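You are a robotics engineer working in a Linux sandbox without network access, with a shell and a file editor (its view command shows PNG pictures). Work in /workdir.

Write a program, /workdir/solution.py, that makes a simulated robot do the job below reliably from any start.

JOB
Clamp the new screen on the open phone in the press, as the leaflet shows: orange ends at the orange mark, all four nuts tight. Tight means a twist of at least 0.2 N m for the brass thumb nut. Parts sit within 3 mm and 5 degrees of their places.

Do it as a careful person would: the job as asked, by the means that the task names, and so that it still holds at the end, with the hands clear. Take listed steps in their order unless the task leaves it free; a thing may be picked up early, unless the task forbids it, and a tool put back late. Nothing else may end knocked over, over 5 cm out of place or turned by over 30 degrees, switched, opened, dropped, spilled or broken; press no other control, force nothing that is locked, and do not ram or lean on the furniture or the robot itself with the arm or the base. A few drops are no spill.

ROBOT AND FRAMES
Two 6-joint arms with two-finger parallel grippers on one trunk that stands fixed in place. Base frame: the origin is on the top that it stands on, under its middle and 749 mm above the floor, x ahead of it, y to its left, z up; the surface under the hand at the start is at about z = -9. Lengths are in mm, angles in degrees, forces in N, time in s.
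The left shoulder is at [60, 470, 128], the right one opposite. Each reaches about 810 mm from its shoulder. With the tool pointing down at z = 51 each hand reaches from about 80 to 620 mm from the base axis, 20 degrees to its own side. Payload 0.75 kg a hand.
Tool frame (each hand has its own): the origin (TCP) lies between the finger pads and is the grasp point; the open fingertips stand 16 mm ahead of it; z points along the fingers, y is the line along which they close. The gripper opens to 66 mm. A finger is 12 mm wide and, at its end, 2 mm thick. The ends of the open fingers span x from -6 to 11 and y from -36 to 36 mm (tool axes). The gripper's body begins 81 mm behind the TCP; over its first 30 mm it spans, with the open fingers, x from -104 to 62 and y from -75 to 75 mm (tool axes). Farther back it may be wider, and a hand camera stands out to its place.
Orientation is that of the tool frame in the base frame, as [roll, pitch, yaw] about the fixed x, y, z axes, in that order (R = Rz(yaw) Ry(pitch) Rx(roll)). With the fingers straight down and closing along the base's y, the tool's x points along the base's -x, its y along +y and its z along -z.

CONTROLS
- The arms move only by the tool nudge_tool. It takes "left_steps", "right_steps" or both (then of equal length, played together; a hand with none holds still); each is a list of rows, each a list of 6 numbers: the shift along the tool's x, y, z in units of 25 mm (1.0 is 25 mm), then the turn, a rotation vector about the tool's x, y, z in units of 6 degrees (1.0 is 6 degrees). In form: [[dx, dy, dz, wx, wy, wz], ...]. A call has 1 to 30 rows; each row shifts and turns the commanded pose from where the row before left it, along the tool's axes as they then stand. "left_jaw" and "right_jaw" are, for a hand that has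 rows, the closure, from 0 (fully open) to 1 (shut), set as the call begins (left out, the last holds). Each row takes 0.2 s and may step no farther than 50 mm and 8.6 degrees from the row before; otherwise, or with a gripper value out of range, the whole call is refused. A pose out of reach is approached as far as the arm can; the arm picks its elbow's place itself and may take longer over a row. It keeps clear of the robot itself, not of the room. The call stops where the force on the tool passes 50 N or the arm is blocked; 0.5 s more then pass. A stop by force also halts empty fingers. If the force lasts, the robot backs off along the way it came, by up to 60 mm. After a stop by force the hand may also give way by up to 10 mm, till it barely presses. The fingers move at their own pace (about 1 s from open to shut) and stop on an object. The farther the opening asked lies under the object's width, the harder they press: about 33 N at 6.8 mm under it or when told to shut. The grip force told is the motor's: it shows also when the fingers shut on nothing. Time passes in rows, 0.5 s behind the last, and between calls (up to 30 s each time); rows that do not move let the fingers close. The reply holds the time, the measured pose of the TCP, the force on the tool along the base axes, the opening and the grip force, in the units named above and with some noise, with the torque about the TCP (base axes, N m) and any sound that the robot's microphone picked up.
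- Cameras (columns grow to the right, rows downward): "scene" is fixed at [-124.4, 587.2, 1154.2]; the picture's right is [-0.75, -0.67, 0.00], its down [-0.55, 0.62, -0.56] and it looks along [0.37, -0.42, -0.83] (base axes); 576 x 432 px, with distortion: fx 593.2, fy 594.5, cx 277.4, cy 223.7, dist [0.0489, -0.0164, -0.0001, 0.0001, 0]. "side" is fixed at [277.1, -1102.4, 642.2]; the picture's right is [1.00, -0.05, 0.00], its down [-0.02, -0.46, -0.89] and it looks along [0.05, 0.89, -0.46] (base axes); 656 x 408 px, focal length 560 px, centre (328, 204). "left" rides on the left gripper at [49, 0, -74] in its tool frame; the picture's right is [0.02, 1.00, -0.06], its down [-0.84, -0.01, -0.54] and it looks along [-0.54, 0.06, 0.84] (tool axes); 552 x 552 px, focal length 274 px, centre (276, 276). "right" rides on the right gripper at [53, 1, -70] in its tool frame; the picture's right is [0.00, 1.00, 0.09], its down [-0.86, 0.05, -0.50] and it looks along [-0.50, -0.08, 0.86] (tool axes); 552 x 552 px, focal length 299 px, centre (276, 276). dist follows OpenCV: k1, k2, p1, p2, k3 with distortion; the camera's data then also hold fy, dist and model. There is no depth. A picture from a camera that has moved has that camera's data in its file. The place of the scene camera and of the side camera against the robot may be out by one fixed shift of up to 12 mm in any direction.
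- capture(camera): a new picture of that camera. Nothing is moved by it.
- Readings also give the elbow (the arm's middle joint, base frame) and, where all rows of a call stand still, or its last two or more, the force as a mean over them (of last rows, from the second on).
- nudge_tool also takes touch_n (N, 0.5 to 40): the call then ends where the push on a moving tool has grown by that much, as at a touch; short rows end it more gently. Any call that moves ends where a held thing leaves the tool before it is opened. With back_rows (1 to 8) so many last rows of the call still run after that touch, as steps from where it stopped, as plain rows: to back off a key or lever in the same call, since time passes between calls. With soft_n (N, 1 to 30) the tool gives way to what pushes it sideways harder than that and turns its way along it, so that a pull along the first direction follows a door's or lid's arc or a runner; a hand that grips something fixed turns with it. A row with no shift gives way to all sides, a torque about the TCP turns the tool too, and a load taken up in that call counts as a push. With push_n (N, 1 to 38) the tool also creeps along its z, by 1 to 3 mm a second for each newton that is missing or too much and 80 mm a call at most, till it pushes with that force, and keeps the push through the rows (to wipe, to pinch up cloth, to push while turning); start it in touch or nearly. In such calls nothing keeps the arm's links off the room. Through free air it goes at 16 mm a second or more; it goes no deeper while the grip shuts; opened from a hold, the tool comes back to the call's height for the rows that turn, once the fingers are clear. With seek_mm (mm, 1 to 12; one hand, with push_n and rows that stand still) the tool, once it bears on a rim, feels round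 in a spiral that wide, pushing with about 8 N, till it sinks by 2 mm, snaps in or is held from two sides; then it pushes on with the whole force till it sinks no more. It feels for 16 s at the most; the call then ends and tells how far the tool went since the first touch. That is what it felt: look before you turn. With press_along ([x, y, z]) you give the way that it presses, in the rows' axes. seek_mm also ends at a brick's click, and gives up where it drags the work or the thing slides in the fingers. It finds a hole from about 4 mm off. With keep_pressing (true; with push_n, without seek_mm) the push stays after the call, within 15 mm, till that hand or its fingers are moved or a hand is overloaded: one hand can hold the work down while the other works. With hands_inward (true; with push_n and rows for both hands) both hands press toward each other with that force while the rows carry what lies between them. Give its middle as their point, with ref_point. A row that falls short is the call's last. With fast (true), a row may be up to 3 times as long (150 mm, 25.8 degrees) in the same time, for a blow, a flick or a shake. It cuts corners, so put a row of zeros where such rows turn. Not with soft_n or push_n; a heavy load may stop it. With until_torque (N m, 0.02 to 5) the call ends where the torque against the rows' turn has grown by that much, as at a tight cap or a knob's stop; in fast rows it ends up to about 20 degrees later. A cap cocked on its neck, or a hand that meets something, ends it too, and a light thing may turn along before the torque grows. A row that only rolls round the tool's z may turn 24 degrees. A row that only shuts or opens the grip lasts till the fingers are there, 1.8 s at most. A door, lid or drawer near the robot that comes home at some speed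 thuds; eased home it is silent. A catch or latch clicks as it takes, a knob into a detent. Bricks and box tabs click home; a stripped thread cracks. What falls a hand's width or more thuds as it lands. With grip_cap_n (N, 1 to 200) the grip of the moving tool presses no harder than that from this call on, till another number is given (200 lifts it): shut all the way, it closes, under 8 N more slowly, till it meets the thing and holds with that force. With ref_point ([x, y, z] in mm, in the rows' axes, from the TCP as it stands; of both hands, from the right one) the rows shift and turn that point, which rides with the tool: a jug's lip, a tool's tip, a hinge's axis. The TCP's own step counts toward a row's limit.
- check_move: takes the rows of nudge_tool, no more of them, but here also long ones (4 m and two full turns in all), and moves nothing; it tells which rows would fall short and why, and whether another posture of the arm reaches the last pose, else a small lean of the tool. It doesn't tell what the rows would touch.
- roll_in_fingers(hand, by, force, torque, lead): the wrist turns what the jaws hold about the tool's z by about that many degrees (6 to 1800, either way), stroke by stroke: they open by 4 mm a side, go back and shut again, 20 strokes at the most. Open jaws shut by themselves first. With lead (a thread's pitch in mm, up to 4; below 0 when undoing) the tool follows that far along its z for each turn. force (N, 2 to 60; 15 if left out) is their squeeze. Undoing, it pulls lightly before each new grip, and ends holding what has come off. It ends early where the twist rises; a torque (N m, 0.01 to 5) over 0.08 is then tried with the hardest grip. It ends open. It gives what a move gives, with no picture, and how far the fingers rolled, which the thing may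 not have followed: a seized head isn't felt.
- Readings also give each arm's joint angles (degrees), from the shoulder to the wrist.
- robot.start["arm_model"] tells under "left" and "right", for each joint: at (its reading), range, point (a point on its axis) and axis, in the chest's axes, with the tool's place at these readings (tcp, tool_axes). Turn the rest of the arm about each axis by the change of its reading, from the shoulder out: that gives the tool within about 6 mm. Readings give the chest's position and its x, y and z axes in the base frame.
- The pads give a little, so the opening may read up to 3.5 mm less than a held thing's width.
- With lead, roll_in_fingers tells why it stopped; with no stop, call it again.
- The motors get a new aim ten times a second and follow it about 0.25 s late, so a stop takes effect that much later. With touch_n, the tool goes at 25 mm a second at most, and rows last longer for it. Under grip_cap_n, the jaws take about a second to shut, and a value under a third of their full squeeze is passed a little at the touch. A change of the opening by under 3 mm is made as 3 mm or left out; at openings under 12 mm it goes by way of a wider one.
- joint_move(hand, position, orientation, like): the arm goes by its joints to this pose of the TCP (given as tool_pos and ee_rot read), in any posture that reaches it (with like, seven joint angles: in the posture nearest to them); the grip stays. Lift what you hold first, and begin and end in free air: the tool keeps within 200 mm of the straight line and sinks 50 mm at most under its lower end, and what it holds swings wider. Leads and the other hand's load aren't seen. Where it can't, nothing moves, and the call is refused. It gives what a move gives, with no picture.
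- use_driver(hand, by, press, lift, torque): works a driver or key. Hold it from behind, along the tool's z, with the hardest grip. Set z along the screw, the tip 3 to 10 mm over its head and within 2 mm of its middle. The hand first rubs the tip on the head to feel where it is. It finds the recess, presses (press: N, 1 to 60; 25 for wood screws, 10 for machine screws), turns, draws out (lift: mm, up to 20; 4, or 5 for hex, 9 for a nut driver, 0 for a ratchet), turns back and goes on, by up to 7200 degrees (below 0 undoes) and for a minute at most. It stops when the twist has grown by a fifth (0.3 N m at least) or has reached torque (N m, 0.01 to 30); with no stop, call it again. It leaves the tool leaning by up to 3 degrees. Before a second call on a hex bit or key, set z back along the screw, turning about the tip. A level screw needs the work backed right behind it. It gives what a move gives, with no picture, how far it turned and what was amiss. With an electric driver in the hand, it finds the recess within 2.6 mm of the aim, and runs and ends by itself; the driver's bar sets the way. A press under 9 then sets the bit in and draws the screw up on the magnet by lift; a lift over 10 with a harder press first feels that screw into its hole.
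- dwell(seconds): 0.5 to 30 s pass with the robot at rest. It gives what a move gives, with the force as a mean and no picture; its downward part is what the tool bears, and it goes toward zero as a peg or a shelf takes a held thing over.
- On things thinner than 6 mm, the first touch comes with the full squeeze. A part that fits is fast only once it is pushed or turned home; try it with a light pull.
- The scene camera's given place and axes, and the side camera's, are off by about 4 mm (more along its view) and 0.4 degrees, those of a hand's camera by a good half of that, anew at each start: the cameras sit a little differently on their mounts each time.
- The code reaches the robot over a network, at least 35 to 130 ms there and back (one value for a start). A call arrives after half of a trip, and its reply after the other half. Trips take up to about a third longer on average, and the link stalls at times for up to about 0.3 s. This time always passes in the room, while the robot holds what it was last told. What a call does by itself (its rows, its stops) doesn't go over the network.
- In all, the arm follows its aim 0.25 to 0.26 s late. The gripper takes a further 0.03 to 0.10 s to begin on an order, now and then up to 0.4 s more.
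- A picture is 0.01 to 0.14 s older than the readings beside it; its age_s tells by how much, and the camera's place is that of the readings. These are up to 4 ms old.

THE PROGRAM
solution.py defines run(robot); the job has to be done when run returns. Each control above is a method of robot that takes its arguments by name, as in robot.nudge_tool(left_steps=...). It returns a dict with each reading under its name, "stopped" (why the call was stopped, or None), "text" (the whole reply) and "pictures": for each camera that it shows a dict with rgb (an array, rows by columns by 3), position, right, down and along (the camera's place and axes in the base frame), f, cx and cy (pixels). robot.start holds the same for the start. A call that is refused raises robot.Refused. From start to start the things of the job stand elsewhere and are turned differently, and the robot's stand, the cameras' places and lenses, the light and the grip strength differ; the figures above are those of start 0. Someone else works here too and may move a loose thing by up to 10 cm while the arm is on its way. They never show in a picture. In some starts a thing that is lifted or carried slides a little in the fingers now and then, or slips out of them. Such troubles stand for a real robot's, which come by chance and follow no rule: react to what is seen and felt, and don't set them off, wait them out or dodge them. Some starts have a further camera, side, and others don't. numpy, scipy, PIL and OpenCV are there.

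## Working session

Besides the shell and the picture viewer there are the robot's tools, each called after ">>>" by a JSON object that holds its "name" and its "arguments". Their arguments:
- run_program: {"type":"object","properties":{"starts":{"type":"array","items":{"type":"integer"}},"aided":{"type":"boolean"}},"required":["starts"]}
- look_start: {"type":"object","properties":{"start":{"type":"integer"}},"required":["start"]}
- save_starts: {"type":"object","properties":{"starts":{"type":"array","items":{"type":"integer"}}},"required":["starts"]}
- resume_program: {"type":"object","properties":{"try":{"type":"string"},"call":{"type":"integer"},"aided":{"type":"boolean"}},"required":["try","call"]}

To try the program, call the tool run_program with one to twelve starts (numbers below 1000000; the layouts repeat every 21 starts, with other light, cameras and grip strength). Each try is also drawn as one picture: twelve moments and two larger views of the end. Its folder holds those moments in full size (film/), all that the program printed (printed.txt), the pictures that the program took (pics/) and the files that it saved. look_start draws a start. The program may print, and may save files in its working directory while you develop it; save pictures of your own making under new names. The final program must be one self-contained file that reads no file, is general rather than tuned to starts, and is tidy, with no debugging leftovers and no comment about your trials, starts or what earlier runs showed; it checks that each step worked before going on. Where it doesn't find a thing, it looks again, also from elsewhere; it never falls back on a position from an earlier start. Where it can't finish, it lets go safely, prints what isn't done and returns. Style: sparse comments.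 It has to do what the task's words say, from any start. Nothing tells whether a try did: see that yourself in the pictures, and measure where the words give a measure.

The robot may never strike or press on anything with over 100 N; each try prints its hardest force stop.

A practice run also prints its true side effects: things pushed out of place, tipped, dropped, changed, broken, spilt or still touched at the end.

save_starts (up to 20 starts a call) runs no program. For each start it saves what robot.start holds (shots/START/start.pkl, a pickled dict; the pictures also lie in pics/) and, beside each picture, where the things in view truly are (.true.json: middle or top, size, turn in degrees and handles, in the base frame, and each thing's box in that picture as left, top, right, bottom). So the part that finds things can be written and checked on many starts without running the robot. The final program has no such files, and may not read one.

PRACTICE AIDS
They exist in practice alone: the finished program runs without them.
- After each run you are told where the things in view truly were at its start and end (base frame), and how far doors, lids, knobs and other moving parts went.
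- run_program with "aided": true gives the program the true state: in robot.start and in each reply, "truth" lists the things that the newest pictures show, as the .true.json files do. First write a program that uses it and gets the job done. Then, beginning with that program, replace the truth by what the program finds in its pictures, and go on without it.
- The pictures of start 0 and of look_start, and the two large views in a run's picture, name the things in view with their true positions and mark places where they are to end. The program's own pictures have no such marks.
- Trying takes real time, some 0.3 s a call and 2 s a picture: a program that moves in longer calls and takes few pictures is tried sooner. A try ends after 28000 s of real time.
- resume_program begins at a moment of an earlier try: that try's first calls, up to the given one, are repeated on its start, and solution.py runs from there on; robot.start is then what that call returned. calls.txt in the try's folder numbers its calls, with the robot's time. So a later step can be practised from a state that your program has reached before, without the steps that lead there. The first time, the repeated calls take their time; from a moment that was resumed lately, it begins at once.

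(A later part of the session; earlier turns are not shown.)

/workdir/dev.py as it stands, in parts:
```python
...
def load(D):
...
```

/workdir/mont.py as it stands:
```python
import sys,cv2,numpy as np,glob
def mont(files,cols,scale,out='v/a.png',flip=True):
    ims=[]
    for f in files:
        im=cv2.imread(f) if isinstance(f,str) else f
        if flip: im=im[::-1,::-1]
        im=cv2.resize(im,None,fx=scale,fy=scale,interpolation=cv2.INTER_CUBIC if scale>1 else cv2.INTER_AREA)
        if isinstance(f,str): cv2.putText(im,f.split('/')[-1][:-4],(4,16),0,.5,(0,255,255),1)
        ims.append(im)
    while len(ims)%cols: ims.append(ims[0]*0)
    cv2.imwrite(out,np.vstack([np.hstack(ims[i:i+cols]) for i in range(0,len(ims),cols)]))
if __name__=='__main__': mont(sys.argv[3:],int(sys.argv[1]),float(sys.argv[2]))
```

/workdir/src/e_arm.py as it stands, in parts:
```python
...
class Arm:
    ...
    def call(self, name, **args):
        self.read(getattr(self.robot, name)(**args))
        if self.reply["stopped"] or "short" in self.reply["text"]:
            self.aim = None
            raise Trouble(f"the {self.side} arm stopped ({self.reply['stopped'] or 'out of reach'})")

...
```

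```bash
cd /workdir && cut -c1-210 runs/016_start0/out.txt | head -150
```

```text
[36] calib left 0.69
[38] calib left 0.62
[40] calib left 0.64
[42] calib left 0.7
[44] calib left 0.73
[44] misfit [0.99 2.71 2.07 1.87 3.7 ] -7.648581626388639 1.0058623711671648
[48] calib right 0.62
[50] calib right 0.6
[52] calib right 0.67
[54] calib right 0.66
[56] calib right 0.7
[56] misfit [1.1  1.42 2.03 0.64 0.79] -6.836237599996905 1.0033260546436795
[56] stock bed 0.72@473,188,61 0.38@473,194,152 0.37@469,187,154
[56] stock nest 0.69@334,137,-86 0.57@190,4,151 0.34@190,4,-30 0.34@334,139,94 0.32@333,147,94
[56] stock phone 0.40@263,-289,-102
[56] stock screen 0.82@358,-272,102 0.39@263,-290,-101
[56] stock pad 0.75@488,-70,92 0.26@412,-392,5
[56] stock plate 0.60@440,-257,117 0.45@317,21,23 0.44@412,-266,102 0.42@361,-93,24 0.41@363,-85,23 0.41@541,140,96 0.40@539,150,95 0.38@301,-287,102
[56] stock bar 0.69@188,-88,54 0.60@436,335,-0 0.44@106,370,90 0.38@104,-375,90 0.37@154,418,0 0.35@154,449,0 0.35@339,-279,12 0.34@339,-272,12
[56] stock nut 0.81@246,191,0 0.79@113,206,-0 0.78@205,167,0 0.77@401,191,0
[56] === MOVE bed [472.54 187.82  -6.84] 0 left (0, 8) 24.4 110.3
[60] locate bed 0.88 0.88 114 [-1.26 -1.2  -0.19 -0.   -0.03  0.14]
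[62] locate bed 0.91 0.91 114 [ 0.01 -0.19  0.43 -0.02 -0.06  0.04]
[67] locate bed 0.86 0.86 114 [-0.04 -0.43  0.24 -0.03 -0.1  -0.11]
[68] at grasp [ 0.31 -0.31 -0.36 -0.12  0.08 -0.06] [-0.8, 0.0, 2.2]
[69] width 34.4 36.1
[71] load 0.69 0.69 77 [-0.72 -0.54  0.87  0.23 -0.08 -0.43] 34.4
[73] base 0.65 158 [-0.53 -0.18  1.01 -0.06  0.08  0.09]
[73] load 0.68 0.68 78 [ 0.05  0.07  0.34 -0.04 -1.38  0.13] 34.4
[75] base 0.64 193 [ 0.04  0.22  0.93  0.06 -0.02 -0.11]
[75] load 0.8 0.8 76 [-0.09 -0.03 -0.41 -0.07 -0.21  0.27] 34.4
[81] lined up [ 0.53 -0.49  3.35 -0.09 -0.13  0.12]
[82] down 0.0 [ 0.11  0.19 -0.91  0.06 -0.2   0.08] [-3.4, 6.1, 2.9]
[83] base 0.63 186 [-0.22 -0.06  0.18  0.06  0.03 -0.06]
[83] load 0.79 0.79 67 [ 0.11 -0.08 -0.33 -0.12  0.09 -0.12] 34.4
[83] release [ 0.05  0.16 -0.76  0.16 -0.11  0.23]
[87] base 0.62 300 [ 0.19  0.21  0.02  0.07 -0.15  0.1 ]
[87] CONFIRM bed 0.79 [-0.91  0.4   0.67 -0.06  0.01 -0.26] TRUE [-0.9  0.4  2. ] yaw -179 tilt 0 base [345.0, -33.0] -67.0
[87] === MOVE nest [334.39 136.67  -6.84] 1 left (90, 0) 0.0 186.5
[90] locate nest 0.76 0.76 126 [-0.11  0.46  0.89  0.13  0.2  -0.4 ]
[92] locate nest 0.77 0.77 125 [ 0.2  -0.05  0.45  0.07  0.15 -0.12]
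[97] locate nest 0.68 0.68 134 [ 0.19  0.36 -0.27  0.19  0.13  0.05]
[99] at grasp [ 0.78  0.4   1.2  -0.1   0.13 -0.09] [-1.0, 1.3, 1.3]
[100] width 8.4 9.3
[102] load 0.72 0.72 92 [ 0.09  0.18  0.14 -0.13 -0.47 -0.05] 8.4
[104] base 0.63 285 [ 0.92 -0.25  0.   -0.3  -0.08  0.11]
[104] load 0.75 0.75 91 [-0.05  0.02 -0.05 -0.07 -0.13  0.02] 8.4
[106] base 0.56 133 [ 0.28 -0.58  0.05 -0.8   0.17 -0.08]
[106] load 0.74 0.74 91 [-0.04  0.05  0.06 -0.05  0.03 -0.02] 8.4
[112] lined up [-0.44 -0.28  9.26 -0.07  0.11 -0.02]
[113] down 0.0 [-0.27 -0.18  0.9   0.03  0.12  0.08] [0.4, 1.4, 2.1]
[114] base 0.51 110 [ 0.07  0.15 -0.13 -0.48  0.13  0.1 ]
[114] load 0.77 0.77 92 [-0.07  0.03  0.05 -0.04 -0.04 -0.02] 8.4
[114] release [-0.25 -0.03  0.98  0.03  0.2   0.06]
[118] base 0.64 288 [-0.01  0.24 -0.34 -0.03 -0.21 -0.05]
[118] CONFIRM nest 0.84 [-0.18 -0.04  0.68  0.43  0.09  0.04] TRUE [-0.8  1.   2. ] yaw 1 tilt 0 base [345.0, -33.0] -67.0
[118] === MOVE nest [190.41   3.75  -6.84] 0 right (270, 0) 0.0 231.5
[122] locate nest 0.73 0.73 144 [-1.24 -1.34  0.65 -0.01  0.18 -0.14]
[124] locate nest 0.74 0.74 154 [ 0.19 -0.14  0.14 -0.02  0.21  0.01]
[129] locate nest 0.72 0.72 134 [ 0.33 -0.36 -0.3   0.01  0.14 -0.18]
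[131] at grasp [-0.7   0.31  0.19  0.07 -0.21 -0.1 ] [0.7, 0.7, -2.6]
[132] width 8.4 9.3
[134] load 0.71 0.71 91 [-1.85  0.69 -0.31  0.13 -0.4  -0.07] 8.4
[136] base 0.69 250 [-1.19 -0.2  -0.01 -0.46 -0.06 -0.23]
[136] load 0.72 0.72 91 [-0.13 -0.06  0.03 -0.01 -0.17  0.07] 8.4
[138] base 0.59 145 [-0.13 -0.15 -0.42 -0.78 -0.34  0.1 ]
[138] load 0.72 0.72 91 [-0.03  0.06 -0.03  0.06  0.1   0.07] 8.4
[143] lined up [ 0.29  0.17  9.04 -0.07 -0.16 -0.11]
[144] down 0.0 [-0.13  0.07  1.25 -0.01  0.07  0.3 ] [1.0, -0.6, 3.8]
[145] base 0.6 127 [ 0.14 -0.23 -0.09 -0.68 -0.26  0.05]
[145] load 0.72 0.72 92 [-0.13  0.    0.09  0.12 -0.11  0.03] 8.4
[145] release [-0.2  -0.03  1.27 -0.02  0.23  0.24]
[149] base 0.72 253 [ 0.21  0.07  0.18 -0.1   0.39  0.02]
[149] CONFIRM nest 0.75 [ 0.05 -0.09  0.81 -0.27  0.2   0.27] TRUE [-1.2  0.1  2. ] yaw 1 tilt 0 base [345.0, -33.0] -67.0
[149] === MOVE phone [ 262.57 -289.15    4.2 ] 0 right (0, 0) 0.0 283.9
[154] locate phone 0.88 0.88 261 [-2.59  0.86  0.19 -0.14  0.2  -0.11]
[156] locate phone 0.84 0.84 261 [-1.02  0.49  0.64 -0.17  0.67 -0.01]
[161] locate phone 0.81 0.81 261 [-0.25 -0.1  -0.43 -0.02  0.69  0.07]
[162] at grasp [ 0.18 -0.1  -0.3   0.18  0.11  0.12] [0.7, 0.5, 1.8]
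[163] width 57.3 57.7
[165] load 0.79 0.79 246 [ 0.01 -0.07 -0.01 -0.03  0.69  0.02] 57.3
[167] base 0.61 82 [ 0.3  -0.07  0.54  0.2  -0.01  0.29]
[167] load 0.78 0.78 246 [ 0.03  0.06  0.02 -0.11  0.01 -0.03] 57.3
[169] base 0.62 130 [ 0.05  0.12  0.45 -0.04  0.09 -0.18]
[169] load 0.79 0.79 246 [ 0.02  0.02 -0.05  0.03 -0.04  0.  ] 57.3
[172] lined up [-0.2  -0.25 23.59 -0.27 -0.11  0.01]
[173] down 13.908273193630613 [ 0.12  0.24 14.17 -0.04 -0.11  0.04] [0.8, 0.6, 1.0]
[174] base 0.65 120 [-0.12  0.26  0.36  0.    0.16 -0.16]
[174] load 0.78 0.78 246 [ 0.02  0.01 -0.01 -0.05  0.07  0.  ] 57.3
[175] down 0.0 [-0.85  0.39  1.5   0.23  0.34 -0.01] [0.2, -1.6, 2.0]
[176] base 0.71 98 [-0.13  0.42  0.2   0.03  0.16 -0.12]
[176] load 0.77 0.77 246 [ 0.01  0.   -0.01  0.    0.04  0.  ] 57.3
[176] release [-0.82  0.26  1.43  0.22  0.36  0.02]
[180] base 0.62 188 [ 0.15 -0.23  0.16 -0.08 -0.11  0.07]
[180] CONFIRM phone 0.82 [-0.84  0.01  1.36  0.25  0.52 -0.01] TRUE [-0.9  0.4  2. ] yaw 0 tilt 0 base [345.0, -33.0] -67.0
[180] === MOVE screen [ 357.96 -271.72    4.2 ] 0 right (180, 0) 2.0 333.2
[183] locate screen 0.85 0.85 218 [ 0.25 -2.67 -0.47 -0.1   0.43 -0.19]
[185] locate screen 0.78 0.78 218 [ 0.17 -0.39  0.09 -0.16  0.17  0.03]
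[189] locate screen 0.74 0.74 218 [ 0.4  -0.16 -0.34 -0.12  0.1   0.08]
[190] at grasp [-0.34  0.57  0.13 -0.05 -0.15  0.2 ] [0.6, 0.8, 1.6]
[191] width 57.0 57.7
[193] load 0.72 0.72 201 [-0.17  0.53 -0.26 -0.09 -0.07  0.05] 57.0
[196] base 0.65 124 [ 0.07 -0.09  0.01  0.05  0.16 -0.1 ]
[196] load 0.71 0.71 201 [-0.05 -0.05  0.06 -0.02  0.03 -0.01] 57.0
[198] base 0.65 124 [ 0.19  0.02  0.13  0.03 -0.06 -0.03]
[198] load 0.62 0.62 201 [-0.61  0.01  0.02  0.14  0.34  0.04] 57.0
[202] lined up [ 0.01  0.17 17.14  0.18 -0.21  0.09]
[203] down 6.929525170864556 [ 0.15  0.45  7.2  -0.02  0.1  -0.14] [0.1, 0.9, 2.0]
[204] base 0.65 119 [ 0.21  0.27  0.28  0.05 -0.1   0.01]
[204] load 0.6 0.6 201 [ 0.06  0.02 -0.03  0.18 -0.05  0.  ] 57.0
[205] down 1.5 [-0.12  0.73  2.78  0.37  0.07 -0.09] [1.6, 2.2, 5.6]
[206] base 0.64 110 [-0.18  0.29  0.03  0.09 -0.13 -0.03]
[206] load 0.58 0.58 201 [ 0.03  0.01 -0.07 -0.02 -0.15 -0.01] 57.0
[206] release [-0.04  0.65  2.85  0.35  0.22 -0.08]
[210] base 0.64 224 [-0.1  -0.11 -0.12 -0.02  0.12  0.01]
[210] CONFIRM screen 0.67 [ 0.51 -1.02  0.67  0.2   0.45 -0.07] TRUE [-0.4 -0.9  2. ] yaw 0 tilt 0 base [345.0, -33.0] -67.0
[210] === MOVE pad [487.56 -70.2   -6.84] 0 right (180, -8) 25.2 372.4
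[214] locate pad 0.81 0.81 134 [ 1.52 -2.98 -0.18  0.    0.04 -0.25]
[216] locate pad 0.81 0.81 134 [ 0.43  0.   -0.39 -0.02  0.01  0.08]
[221] locate pad 0.78 0.78 134 [ 0.17 -0.09 -0.04  0.   -0.03 -0.03]
[223] at grasp [ 1.98  1.4  -2.99 -0.38  0.22 -0.07] [-6.2, -4.2, 0.0]
[224] width 0.0 56.7
[224] TROUBLE the grip missed the pad
[226] === MOVE pad [490.54 -67.96  -7.46] 0 right (0, 8) 25.4 401.4
[230] locate pad 0.18 0.7 134 [ -2.28 -19.49   0.73  -0.15  -0.04   1.57]
[230] TROUBLE the pad has been moved
[232] === MOVE pad [510.1  -69.47  -6.72] 0 right (180, -15) 32.2 416.7
[236] locate pad 0.73 0.73 134 [ 1.86  0.11 -0.1  -0.02  0.13  0.22]
[238] locate pad 0.79 0.79 134 [ 0.35 -0.42 -0.7  -0.04  0.06  0.19]
[243] locate pad 0.84 0.84 134 [ 0.05  0.03 -0.03 -0.01 -0.03 -0.12]
[245] at grasp [ 3.36  2.49 -7.39 -0.79  0.7  -0.09] [-4.0, -4.3, 11.5]
[246] width 56.7 56.7
[248] load 0.83 0.83 117 [ 0.32 -0.21 -1.    0.26 -0.09  0.06] 56.5
[251] base 0.66 158 [-0.06 -0.32 -0.01  0.06  0.12 -0.07]
[251] load 0.86 0.86 117 [-0.03 -0.05 -0.11 -0.21  0.11 -0.08] 56.5
[253] base 0.67 177 [-0.31  0.11 -0.01 -0.    0.09  0.05]
[253] load 0.81 0.81 117 [ 0.11  0.01 -0.09 -0.   -0.03  0.06] 56.5
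[259] lined up [ 0.52  0.18 13.04  0.07 -0.04 -0.04]
[260] down 4.436456108049102 [-0.44 -0.33  3.03 -0.23 -0.02 -0.06] [0.8, 0.5, 0.8]
[261] base 0.65 148 [-0.29 -0.05 -0.01 -0.12  0.23  0.05]
[261] load 0.86 0.86 117 [ 0.14  0.05 -0.11 -0.07 -0.17 -0.12] 56.5
[262] down 0.0 [-0.69  0.54  1.57 -0.09  0.2  -0.  ] [0.0, 0.0, 4.1]
[263] base 0.69 126 [ 0.01 -0.08 -0.1  -0.15  0.04  0.05]
[263] load 0.86 0.86 117 [-0.    0.03 -0.01 -0.02  0.02 -0.01] 56.5
[263] release [-0.7   0.54  1.58 -0.09  0.18 -0.02]
[267] base 0.69 249 [ 0.33 -0.14 -0.18  0.    0.03  0.03]
[267] CONFIRM pad 0.85 [-0.4   1.51  0.93  0.05  0.09 -0.03] TRUE [-1.5  1.7  2.5] yaw -180 tilt 0 base [345.0, -33.0] -67.0
[267] === MOVE plate [ 440.01 -257.04    4.2 ] 0 right (0, 0) 6.8 470.1
[270] locate plate 0.69 0.69 134 [-0.98 -3.8  -2.08  0.18 -1.4  -0.3 ]
[272] locate plate 0.67 0.67 134 [ 0.25  0.07  0.19  0.23 -0.35 -0.04]
```

```bash
cd /workdir && cut -c1-210 runs/016_start7/out.txt | tail -22; ls runs/016_start7/pics | grep png | tail -8
```

```text
[190] load 0.83 0.83 200 [-0.04 -0.03  0.02  0.02  0.04  0.01] 58.1
[196] lined up [ 0.36 -0.35 24.21 -0.03 -0.16  0.03]
[197] down 14.142994765209416 [ 0.22  0.6  12.79  0.09 -0.01 -0.03] [0.3, 1.5, 1.0]
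[198] base 0.66 108 [-0.09  0.01  0.04 -0.06  0.17  0.03]
[198] load 0.81 0.81 200 [-0.02  0.01  0.05  0.05  0.12 -0.  ] 58.1
[199] down 0.0 [-0.36  0.4   1.43  0.1  -0.03 -0.04] [0.7, 1.2, 5.6]
[200] base 0.68 91 [-0.29 -0.    0.09 -0.15  0.11  0.01]
[200] load 0.8 0.8 200 [ 0.    0.   -0.02  0.08 -0.18  0.  ] 58.1
[200] release [-0.29  0.4   1.41  0.19  0.13 -0.05]
[204] base 0.66 166 [ 0.04 -0.31  0.09  0.15  0.27 -0.01]
[204] CONFIRM phone 0.76 [-0.69  0.21  1.18 -0.04  0.04 -0.08] TRUE [-0.9  0.5  2.8] yaw 0 tilt 0 base [272.0, 36.0] -152.0
[204] === MOVE screen [ 352.8  -228.3    10.24] 0 right (180, 0) 3.0 365.4
[207] locate screen 0.82 0.82 218 [ 0.27  0.55 -0.54  0.01  0.2   0.36]
[209] locate screen 0.78 0.78 193 [ 0.4  -0.   -0.49 -0.17  0.17 -0.03]
[212] locate screen 0.87 0.87 173 [ 0.43  0.27  0.04 -0.08  0.07 -0.02]
[213] at grasp [ 0.18 -0.04  0.25  0.11 -0.15  0.05] [1.2, 0.9, 1.8]
[214] width 57.8 58.4
[216] load 0.84 0.84 157 [-0.07  0.09  0.08 -0.1  -0.08 -0.  ] 57.8
[217]   reply nudge_tool stopped in row 7 (right hand): the held thing left the tool; the commanded pose is now the measured one ['stopped in row 7 (right hand): the held thing left the tool; the commanded pose
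[217] TROUBLE the right arm stopped (stopped in row 7 (right hand): the held thing left the tool; the commanded pose is now the measured one)
[221] load 0.04 0.12 25 [  5.59 -10.48   0.5    0.03  -0.83  -0.43] 0.0
[222] cpu 72 t 395.9
229_right.png
231_right.png
235_right.png
239_right.png
241_right.png
244_right.png
248_right.png
254_right.png
```

```bash
cd /workdir && cut -c1-250 runs/016_start0/out.txt | tail -n +151 | grep -v -E '\] (load|base|locate) ' ; grep -v -E '\] (load|base|locate) ' runs/016_start7/out.txt | cut -c1-200| sed -n 11,42p
```

```text
[279] at grasp [ 0.03  0.84  0.76 -0.3   0.05 -0.  ] [4.6, 2.5, -1.8]
[280] width 56.7 57.0
[292] lined up [-0.07 -0.79  6.58 -0.12 -0.14  0.02]
[293] down 0.0 [ 0.72 -0.36  0.2  -0.15  0.01 -0.23] [1.6, 2.7, 9.1]
[294] release [ 0.88 -0.29  0.19 -0.14 -0.38 -0.31]
[298] CONFIRM plate 0.77 [ 0.82 -0.13 -0.34 -0.09 -0.85 -0.36] TRUE [-1.8  0.8  1.5] yaw 0 tilt 0 base [345.0, -33.0] -67.0
[298] === MOVE bar [188.1  -87.73  -6.84] 1 right (90, 0) 8.4 509.5
[308] at grasp [-0.79  0.25  0.56  0.07 -0.13 -0.16] [-2.0, -4.2, 0.3]
[309] width 17.1 17.9
[321] lined up [-0.64  0.16 21.65  0.02  0.17 -0.08]
[322] down 12.070563642763368 [ 0.03 -0.39 11.76 -0.15  0.01 -0.07] [0.3, 1.0, 1.6]
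[324] down 0.0 [ 0.31 -0.63  0.6  -0.1  -0.01 -0.1 ] [0.9, 1.3, 5.5]
[325] release [ 0.34 -0.68  0.51 -0.08 -0.04 -0.12]
[329] CONFIRM bar 0.84 [ 0.51 -0.48  0.64  0.18  0.02 -0.13] TRUE [-0.2  0.1  1.8] yaw -180 tilt 0 base [345.0, -33.0] -67.0
[329] === MOVE bar [436.44 334.5   -6.84] 0 left (90, 0) 8.4 550.4
[340] at grasp [ 0.25 -0.36 -0.18  0.18 -0.    0.23] [0.6, -0.9, 2.0]
[341] width 17.1 17.9
[353] lined up [ 0.34  0.18 22.78  0.17 -0.04 -0.02]
[354] down 12.071828119904318 [-0.07 -0.13 11.64  0.06 -0.34  0.04] [0.3, -0.8, 1.6]
[356] down 0.0 [ 0.7  -0.11  1.   -0.07 -0.48 -0.12] [-0.6, 0.1, 3.2]
[357] release [ 0.74  0.03  1.12 -0.34 -0.51 -0.08]
[361] CONFIRM bar 0.86 [ 0.44  0.16  1.   -0.3  -0.04 -0.06] TRUE [0.6 0.8 1.8] yaw -180 tilt 0 base [345.0, -33.0] -67.0
[361] === MOVE nut [113.1  205.76  -6.84] 1 left (60, 0) 0.0 596.3
[371] at grasp [ 0.11 -0.81 -1.18  0.09  0.27  0.17] [1.3, -1.3, -1.5]
[372] width 26.1 26.8
[379] lined up [ 0.14 -0.16  2.7  -0.03  0.02  0.07]
[380] nut down [-0.31 -0.17 -2.22  0.02 -0.03 -0.11] TRUE [ 0.4 -0.8 -3.3] yaw -152 tilt 0 base [346.0, -32.0] -67.0
[386] regrip 25.6 3.5 TRUE [ 0.4 -0.8 -3.3] yaw -62 tilt 0 base [346.0, -32.0] -67.0
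[391] regrip 25.5 4.4 TRUE [ 0.4 -0.8 -4.3] yaw -21 tilt 0 base [346.0, -32.0] -67.0
[396] regrip 26.1 5.3 TRUE [ 0.4 -0.8 -5.3] yaw 19 tilt 0 base [346.0, -32.0] -67.0
[402] regrip 25.3 6.2 TRUE [-0.5 -0.4 -6.3] yaw 60 tilt 0 base [345.0, -32.0] -67.0
[416] stroke [0.06, 0.06, 0.08, 0.07, 0.04, 0.1, 0.04, 0.02, 0.06, 0.04, 0.11, 0.07, 0.03, 0.08]
[421] regrip 25.8 6.9 TRUE [-0.5 -0.4 -7.3] yaw 142 tilt 0 base [345.0, -32.0] -67.0
[435] stroke [0.0, 0.06, 0.03, 0.05, 0.1, 0.08, 0.09, 0.06, 0.08, 0.05, 0.12, 0.07, 0.04, 0.06]
[439] regrip 25.6 7.7 TRUE [ 0.4 -0.8 -8.3] yaw -137 tilt 0 base [345.0, -32.0] -67.0
[454] tight? 1660.0 [0.01, 0.07, 0.02, 0.09, 0.04, 0.1, 0.4] [0.22, 0.29, 0.34, 0.38, 0.41, 0.45, 0.55, 0.58] 25.6 TRUE [ 0.4 -0.8 -8.3] yaw 74 tilt 0 base [345.0, -32.0] -67.0
[456] === MOVE nut [246.09 191.35  -6.84] 0 left (210, 0) 2.5 801.6
[465] at grasp [ 0.44 -0.29  0.34  0.01  0.22  0.07] [0.1, -0.8, 2.2]
[466] width 25.9 26.8
[479] lined up [ 0.63 -0.42  1.53 -0.2  -0.13  0.07]
[480] nut down [ 0.52  0.16 -3.25  0.03 -0.08 -0.01] TRUE [ 0.9  0.2 -3.3] yaw -67 tilt 0 base [345.0, -32.0] -67.0
[486] regrip 26.1 3.5 TRUE [ 0.9  0.2 -4.3] yaw -20 tilt 0 base [345.0, -32.0] -67.0
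[492] regrip 25.3 4.4 TRUE [ 0.9  0.2 -4.3] yaw 21 tilt 0 base [345.0, -32.0] -67.0
[497] regrip 25.6 5.3 TRUE [ 0.9  0.2 -5.3] yaw 61 tilt 0 base [345.0, -32.0] -67.0
[502] regrip 25.9 6.2 TRUE [-0.1  0.6 -6.3] yaw 100 tilt 0 base [345.0, -32.0] -67.0
[516] stroke [0.02, 0.09, 0.06, 0.12, 0.04, 0.06, 0.11, 0.05, 0.06, 0.06, 0.07, 0.03, 0.05, 0.06]
[520] regrip 25.5 6.9 TRUE [-0.1  0.6 -7.3] yaw -180 tilt 0 base [345.0, -32.0] -67.0
[534] stroke [0.09, 0.04, 0.07, 0.09, 0.09, 0.04, 0.06, 0.06, 0.09, 0.1, 0.04, 0.06, 0.06, 0.04]
[539] regrip 25.3 7.7 TRUE [-0.1  0.6 -8.3] yaw -101 tilt 0 base [345.0, -32.0] -67.0
[552] tight? 1620.0 [0.08, 0.08, 0.03, 0.17, 0.4] [0.33, 0.37, 0.46, 0.48, 0.48, 0.48, 0.5, 0.55] 25.1 TRUE [ 0.9  0.2 -8.3] yaw 154 tilt 0 base [345.0, -32.0] -67.0
[554] stopover inf 0.667289486471065
[554] === MOVE nut [204.99 167.19  -6.84] None left (0, 0) 0.7 1014.7
[563] at grasp [ 0.33  0.01  0.02  0.17 -0.1   0.  ] [0.8, -0.4, 2.4]
[564] width 25.6 26.8
[572] === MOVE nut [159.5  -80.5   -6.58] 2 right (0, 0) 0.7 1071.4
[584] at grasp [-0.37  0.44  0.46 -0.06 -0.05  0.01] [1.9, 0.9, 1.6]
[585] width 25.6 26.8
[597] lined up [ 0.05 -0.18  2.93 -0.11  0.02  0.02]
[598] nut down [ 0.39  0.68 -2.76  0.12 -0.02  0.12] TRUE [-0.4  0.8 -3.3] yaw 54 tilt 0 base [345.0, -32.0] -67.0
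[604] regrip 25.9 3.5 TRUE [-0.4  0.8 -3.3] yaw 107 tilt 0 base [345.0, -32.0] -67.0
[610] regrip 25.3 4.4 TRUE [-0.4  0.8 -4.3] yaw 149 tilt 0 base [345.0, -32.0] -67.0
[615] regrip 26.1 5.3 TRUE [-0.4  0.8 -5.3] yaw -171 tilt 0 base [345.0, -32.0] -67.0
[621] regrip 25.6 6.2 TRUE [-0.4  0.8 -6.3] yaw -131 tilt 0 base [345.0, -32.0] -67.0
[635] stroke [0.11, 0.07, 0.07, 0.11, 0.06, 0.05, 0.09, 0.09, 0.12, 0.12, 0.1, 0.09, 0.07, 0.07]
[638] regrip 25.8 6.9 TRUE [-0.4  0.8 -7.3] yaw -49 tilt 0 base [345.0, -32.0] -67.0
[652] stroke [0.11, 0.06, 0.11, 0.03, 0.05, 0.06, 0.08, 0.09, 0.07, 0.08, 0.02, 0.07, 0.06, 0.02]
[657] regrip 25.3 7.7 TRUE [-0.4  0.8 -8.3] yaw 30 tilt 0 base [345.0, -32.0] -67.0
[670] tight? 1620.0 [0.06, 0.08, 0.05, 0.09, 0.37] [0.22, 0.31, 0.34, 0.36, 0.39, 0.42, 0.43, 0.44] 25.2 TRUE [-0.4  0.8 -8.3] yaw -82 tilt 0 base [345.0, -32.0] -67.0
[672] stopover inf 1.9230076971573313
[672] === MOVE nut [401.39 190.79  -6.84] None left (0, 0) 1.9 1272.1
[686] at grasp [ 0.21 -0.01  0.33 -0.04  0.17  0.08] [0.1, -0.2, 1.4]
[687] width 25.9 26.8
[695] === MOVE nut [160.42 -64.51  -6.22] 3 right (150, 0) 1.9 1338.8
[707] at grasp [ 0.32 -0.1   0.2  -0.28  0.13  0.04] [-0.1, 3.4, -1.6]
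[708] width 25.9 26.8
[720] lined up [ 0.88 -0.44  2.39 -0.1  -0.24 -0.11]
[721] nut down [-0.53 -0.22 -1.35  0.09  0.25 -0.1 ] TRUE [-1.4  1.1 -1.3] yaw 155 tilt 2 base [345.0, -32.0] -67.0
[722] wiggled [-0.06 -0.04 -1.65  0.17  0.28 -0.2 ] TRUE [-0.9 -0.2 -3.3] yaw 170 tilt 6 base [346.0, -32.0] -67.0
[728] regrip 26.1 3.5 TRUE [-0.9 -0.2 -3.3] yaw 6 tilt 0 base [346.0, -32.0] -67.0
[733] regrip 25.6 4.4 TRUE [-0.9 -0.2 -4.3] yaw 46 tilt 0 base [346.0, -32.0] -67.0
[739] regrip 25.5 5.3 TRUE [-0.9 -0.2 -5.3] yaw 87 tilt 0 base [346.0, -32.0] -67.0
[745] regrip 25.9 6.2 TRUE [-0.9 -0.2 -6.3] yaw 127 tilt 0 base [346.0, -32.0] -67.0
[759] stroke [0.06, 0.04, 0.08, 0.07, 0.07, 0.11, 0.07, 0.08, 0.11, 0.08, 0.08, 0.09, 0.07, 0.02]
[763] regrip 25.3 6.9 TRUE [-0.9 -0.2 -6.3] yaw -153 tilt 0 base [346.0, -32.0] -67.0
[777] stroke [0.07, 0.06, 0.09, 0.06, 0.06, 0.06, 0.07, 0.08, 0.09, 0.1, 0.07, 0.1, 0.08, 0.08]
[781] regrip 25.5 7.7 TRUE [-0.9 -0.2 -7.3] yaw -74 tilt 0 base [346.0, -32.0] -67.0
[803] tight? 1800.0 [0.01, 0.1, 0.05, 0.07, 0.06, 0.06, 0.05, 0.07, 0.04, 0.0, 0.05, 0.06, 0.06, 0.23] [0.26, 0.32, 0.32, 0.4, 0.43, 0.44, 0.49, 0.58] 25.8 TRUE [ 0.5  0.4 -8.3] yaw -9 tilt 0 base [345.0, -32.0] -67.0
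[806] cpu 309 t 1552.7
[56] calib right 0.71
[56] misfit [0.48 2.64 0.24 2.51 1.25] -0.9572638165507105 1.0183427378817842
[56] stock bed 0.80@398,102,149 0.80@404,97,148 0.40@394,96,-122 0.40@400,104,-121 0.40@405,93,-122 0.29@560,251,11 0.26@552,244,3 0.16@618,266,102
[56] stock nest 0.58@540,273,-82 0.58@528,279,-83 0.58@532,274,-83 0.58@51,156,-15 0.36@533,272,97
[56] stock phone 0.45@266,-216,-109
[56] stock screen 0.80@353,-228,-100
[56] stock pad 0.86@473,-39,86 0.37@434,-395,175
[56] stock plate 0.68@442,-240,109 0.49@330,67,117 0.45@222,9,117 0.42@551,174,89 0.42@555,167,89 0.42@280,82,27 0.41@602,-168,178 0.40@593,-12,-0
[56] stock bar 0.76@457,189,5 0.75@447,189,6 0.66@387,-64,13 0.66@379,-65,14 0.33@588,-387,-6 0.32@593,-395,-4 0.27@611,-51,89 0.26@289,-220,162
[56] stock nut 0.80@330,262,0 0.77@397,202,-0 0.77@390,205,0 0.73@226,263,-0 0.70@159,368,-0 0.67@341,259,-0
[56] === MOVE bed [398.   101.55  -0.96] 0 left (180, 0) 9.3 110.8
[69] at grasp [-1.82 -0.32 -0.9   0.07 -0.28 -0.01] [2.5, -1.4, -2.6]
[70] width 34.6 36.7
[80] lined up [ 0.19 -0.17  3.87 -0.05 -0.07  0.03]
[81] down 0.0 [ 0.08 -0.3  -0.66 -0.26 -0.04  0.06] [-0.8, 1.9, 2.1]
[82] release [ 0.24 -0.44 -0.55 -0.26 -0.16 -0.03]
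[86] CONFIRM bed 0.66 [ 0.84 -0.88  3.4  -0.08  0.3  -0.34] TRUE [ 0.9 -0.5  2.9] yaw 0 tilt 0 base [272.0, 36.0] -152.0
[86] TROUBLE the bed does not sit right
[88] === MOVE bed [275.18  36.45  15.17] 0 right (0, 0) 9.4 187.2
[103] at grasp [-0.39  0.2  -0.11  0.17  0.06  0.08] [1.8, 0.5, 1.9]
[104] width 34.6 36.3
[110] lined up [-0.04 -0.08  4.04  0.04  0.19  0.03]
[111] down 0.0 [ 0.07  0.32 -0.47  0.04  0.1  -0.05] [-0.7, -1.0, 2.4]
[112] release [ 0.18  0.48 -0.52  0.05 -0.01 -0.01]
[116] CONFIRM bed 0.74 [ 0.16  0.25  0.99  0.1  -0.5   0.43] TRUE [-0.9  0.5  2.9] yaw 0 tilt 0 base [272.0, 36.0] -152.0
[116] === MOVE nest [539.79 272.55  -0.96] 1 left (270, 0) 0.0 227.8
[129] at grasp [-0.1   0.02 -0.86 -0.08 -0.02 -0.16] [1.1, -0.2, 3.0]
[130] width 8.7 9.5
[140] lined up [-0.07 -0.07  8.61 -0.05  0.03 -0.02]
[141] down 0.0 [-0.66 -0.03  0.49 -0.05  0.13 -0.05] [-1.1, -0.2, 4.8]
[142] release [-0.68 -0.12  0.57 -0.17  0.27 -0.2 ]
[146] CONFIRM nest 0.81 [-0.12  0.16  1.05 -0.19  0.35 -0.16] TRUE [-1.1 -1.   2.9] yaw -1 tilt 0 base [272.0, 36.0] -152.0
```

View /workdir/runs/016_start0/film.png

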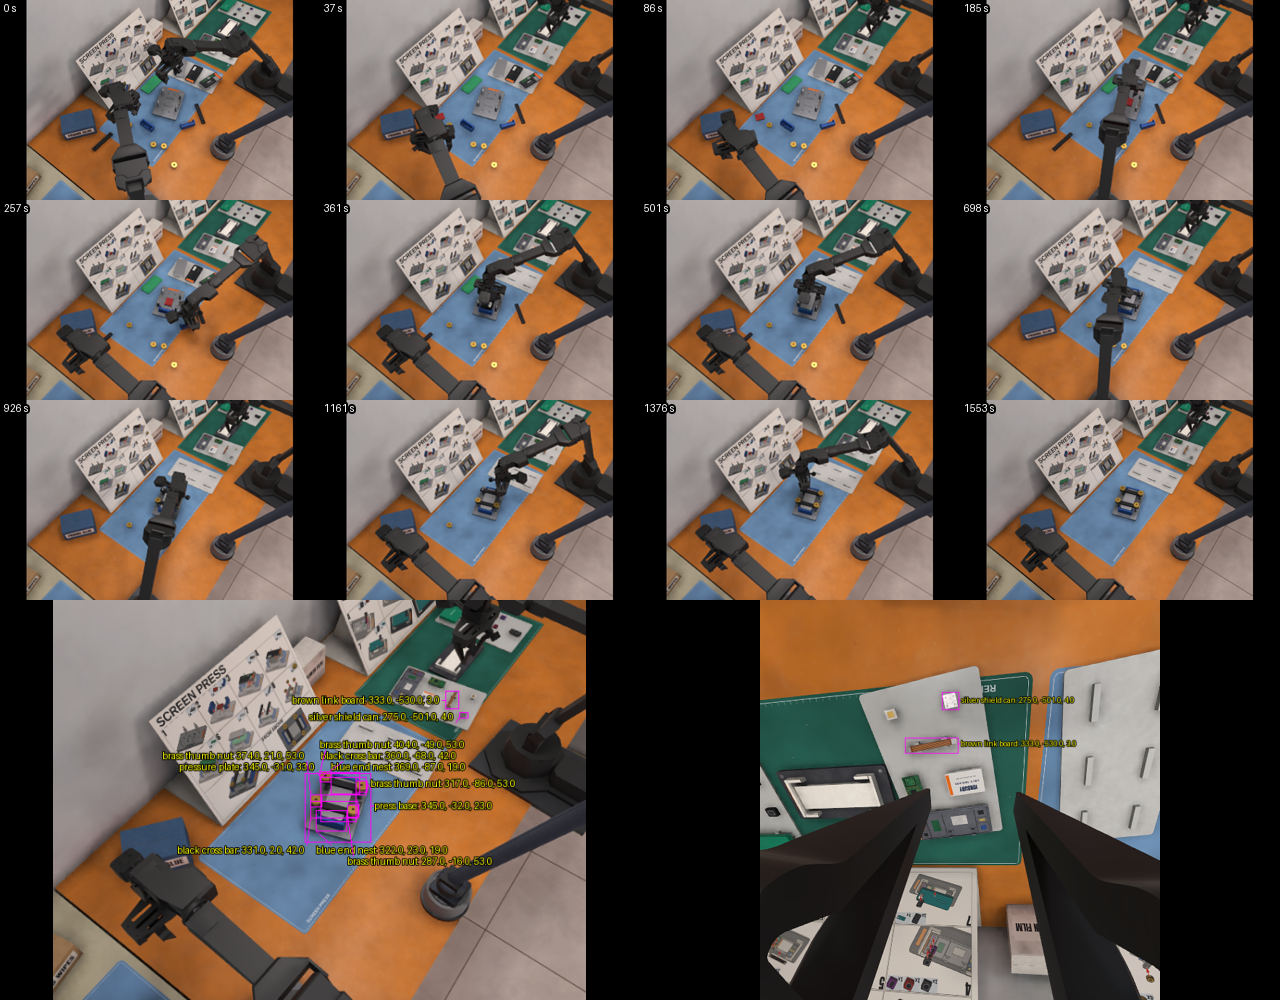

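```bash
cd /workdir && cat > pv.py <<'E'
# pv.py run cols scale call... : montage of the pictures taken at (or just before) my call numbers
from dev import *
D=glob.glob(f'runs/{sys.argv[1]}')[0];r,calls=load(D);fs=[]
for c in sys.argv[4:]:
    i=min(int(c),len(calls))-1
    while not(isinstance(calls[i][2],dict) and 'file' in calls[i][2]): i-=1
    fs.append(calls[i][2]['file'])
mont(fs,int(sys.argv[2]),float(sys.argv[3]))
E
cat > cl.py <<'E'
# cl.py run from to [thing]
from dev import *
D=glob.glob(f'runs/{sys.argv[1]}')[0];r,calls=load(D)
for i in range(int(sys.argv[2])-1,min(len(calls),int(sys.argv[3]))):
    n,kw,o=calls[i]
    if isinstance(o,str): print(i+1,n,o);continue
    s=kw.get('hand') or kw.get('camera') or ('left' if 'left_steps' in kw else 'right')
    t=[(t['centre'],t['yaw'],t.get('tilt'),t['foot_top_z']) for t in o.get('truth',[]) if len(sys.argv)>4 and sys.argv[4] in t['name']]
    print(i+1,n[:5],s[0],len(kw.get(s+'_steps',[])),kw.get(s+'_jaw',''),*([o['time_s'],o[s+'_tool_pos'],o[s+'_wrist_force'],o[s+'_gripper_width'],o[s+'_grasp_force'],o[s+'_joint angles'][3]] if s+'_tool_pos' in o else []),t or '')
E
python3 pv.py 016_start0 2 1 221 230 243 248; python3 cl.py 016_start0 219 226 pad;python3 cl.py 016_start0 242 248 pad; python3 cl.py 016_start7 213 222 screen; python3 - <<'E'
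import pickle
st,c=pickle.load(open('/workdir/runs/016_start0/calls.pkl','rb'))
print([t for t in st['truth'] if t['name'] in('leaflet','ribbed rest')])
st,c=pickle.load(open('/workdir/runs/016_start7/calls.pkl','rb'))
print(c[216][2]['text'])
E
```

```text
219 nudge r 3  388.9 [493.2, -68.9, 18.4] [-5.2, -4.7, 0.1] 65.0 0.1 46.7 [([494.0, -65.0, -5.0], -88.0, 0, [-9.0, -1.0])]
220 nudge r 3  390.1 [494.4, -67.6, 21.8] [-6.9, -6.4, 0.3] 65.0 0.1 45.9 [([494.0, -65.0, -5.0], -88.0, 0, [-9.0, -1.0])]
221 captu r 0  [([494.0, -65.0, -5.0], -88.0, 0, [-9.0, -1.0])]
222 nudge r 5  391.8 [492.5, -67.6, 8.6] [-6.0, -6.3, 1.8] 65.2 0.4 46.7 [([494.0, -65.0, -5.0], -88.0, 0, [-9.0, -1.0])]
223 nudge r 3  392.9 [495.2, -65.1, 13.4] [-6.2, -4.2, 0.0] 65.0 0.1 45.8 [([494.0, -65.0, -5.0], -88.0, 0, [-9.0, -1.0])]
224 nudge r 7 1.0 397.1 [496.8, -63.5, 16.4] [-0.2, 0.6, 0.7] 0.0 17.5 45.7 [([515.0, -63.0, -5.0], -86.0, 0, [-9.0, -1.0])]
225 nudge r 4 0.8787878787878788 398.7 [497.2, -64.1, 16.1] [-1.1, 1.3, 1.0] 7.9 0.2 45.7 [([514.0, -64.0, -5.0], -86.0, 0, [-9.0, -1.0])]
226 nudge r 11  401.4 [495.9, -76.7, 98.0] [0.1, 0.9, -2.8] 7.9 0.1 38.8 [([514.0, -64.0, -5.0], -86.0, 0, [-9.0, -1.0])]
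242 nudge r 3  434.6 [514.9, -69.8, 21.9] [8.6, 5.9, 0.3] 65.5 0.1 45.7 [([514.0, -64.0, -5.0], -86.0, 0, [-9.0, -1.0])]
243 captu r 0  [([514.0, -64.0, -5.0], -86.0, 0, [-9.0, -1.0])]
244 nudge r 5  436.2 [518.2, -67.0, 21.3] [-9.8, -9.5, 10.2] 65.0 0.1 44.7 [([514.0, -64.0, -5.0], -86.0, 0, [-9.0, -1.0])]
245 nudge r 3  437.4 [516.5, -65.8, 18.4] [-4.0, -4.3, 11.5] 65.1 0.1 45.3 [([514.0, -64.0, -5.0], -86.0, 0, [-9.0, -1.0])]
246 nudge r 7 1.0 439.8 [513.7, -66.0, 8.7] [-4.4, -4.7, 4.3] 56.7 19.8 45.7 [([513.0, -64.0, -5.0], -86.0, 0, [-9.0, -1.0])]
247 nudge r 12  442.8 [511.6, -67.3, 88.5] [-5.0, -4.7, -1.4] 56.5 19.4 32.3 [([511.0, -65.0, 75.0], -86.0, 1, [70.0, 81.0])]
248 captu r 0  [([511.0, -65.0, 75.0], -86.0, 1, [70.0, 81.0])]
213 nudge r 4  375.5 [350.3, -227.7, 20.4] [1.2, 0.9, 1.8] 66.1 0.0 111.2 [([350.0, -229.0, 8.0], -99.0, 0, [6.0, 9.0])]
214 nudge r 7 1.0 377.8 [350.3, -227.8, 20.2] [-0.6, -2.0, 3.9] 57.8 18.8 111.2 [([350.0, -229.0, 8.0], -99.0, 0, [6.0, 9.0])]
215 nudge r 7  379.8 [350.8, -227.3, 71.3] [-0.2, 1.1, -3.0] 57.8 19.1 107.4 [([350.0, -228.0, 59.0], -99.0, 0, [57.0, 60.0])]
216 captu r 0  [([350.0, -228.0, 59.0], -99.0, 0, [57.0, 60.0])]
217 nudge r 18  382.4 [325.8, -141.0, 81.3] [2.1, 2.0, 0.7] 21.3 0.1 95.4 [([340.0, -171.0, 6.0], -104.0, 9, [-5.0, 18.0])]
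218 joint r 0  383.2 [326.2, -141.4, 82.2] [-2.9, -3.3, -1.3] 0.0 3.4 95.2 [([340.0, -171.0, 6.0], -104.0, 9, [-5.0, 18.0])]
219 nudge r 6  384.9 [325.9, -140.1, 127.0] [1.4, 0.1, -3.6] 0.0 25.6 90.2 [([340.0, -171.0, 6.0], -104.0, 9, [-5.0, 18.0])]
220 nudge r 24  390.3 [297.4, 153.2, 10.4] [4.1, 9.4, 19.3] 0.0 25.9 22.3 [([340.0, -171.0, 6.0], -104.0, 9, [-5.0, 18.0])]
221 captu r 0  [([340.0, -171.0, 6.0], -104.0, 9, [-5.0, 18.0])]
222 nudge r 24  395.9 [294.7, -470.7, 226.6] [0.0, 0.3, -2.7] 0.0 25.4 112.9 [([340.0, -171.0, 6.0], -104.0, 9, [-5.0, 18.0])]
[{'name': 'leaflet', 'centre': [643.0, -13.0, 132.0], 'size': [447.0, 205.0, 283.0], 'yaw': -85.0, 'tilt': 0, 'foot_top_z': [-9.0, 274.0]}, {'name': 'ribbed rest', 'centre': [360.0, -269.0, -4.0], 'size': [146.0, 266.0, 11.0], 'yaw': -79.0, 'tilt': 0, 'foot_top_z': [-9.0, 2.0]}]
time_s: 382.4
left_tool_pos: [294.5, 463.6, 231.1]
left_ee_rot: [-176.9, -1.4, -177.7]
left_wrist_force: [1.7, -0.1, 0.5]
left_torque: [0.02, 0.07, 0.0]
left_gripper_width: 66.1
left_grasp_force: 0.2
left_joint angles: [-1.1, -22.7, 0.0, 112.2, 3.1, 91.9, 1.3]
left_elbow: [-0.8, 468.9, 428.0]
right_tool_pos: [325.8, -141.0, 81.3]
right_ee_rot: [-179.3, -0.1, -115.4]
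right_wrist_force: [2.1, 2.0, 0.7]
right_torque: [-0.06, 0.05, -0.02]
right_gripper_width: 21.3
right_grasp_force: 0.1
right_joint angles: [51.4, 17.3, 0.0, 95.4, -0.8, 67.3, -13.0]
right_elbow: [150.9, -355.8, 396.9]
right joints allow a turn about the tool's z of: [180.0, -160.0]
chest position: [-0.1, -0.0, 128.1]
chest axes: [[1.0, 0.0, 0.0], [0.0, 1.0, 0.0], [0.0, 0.0, 1.0]]
stopped in row 7 (right hand): the held thing left the tool; the commanded pose is now the measured one
```

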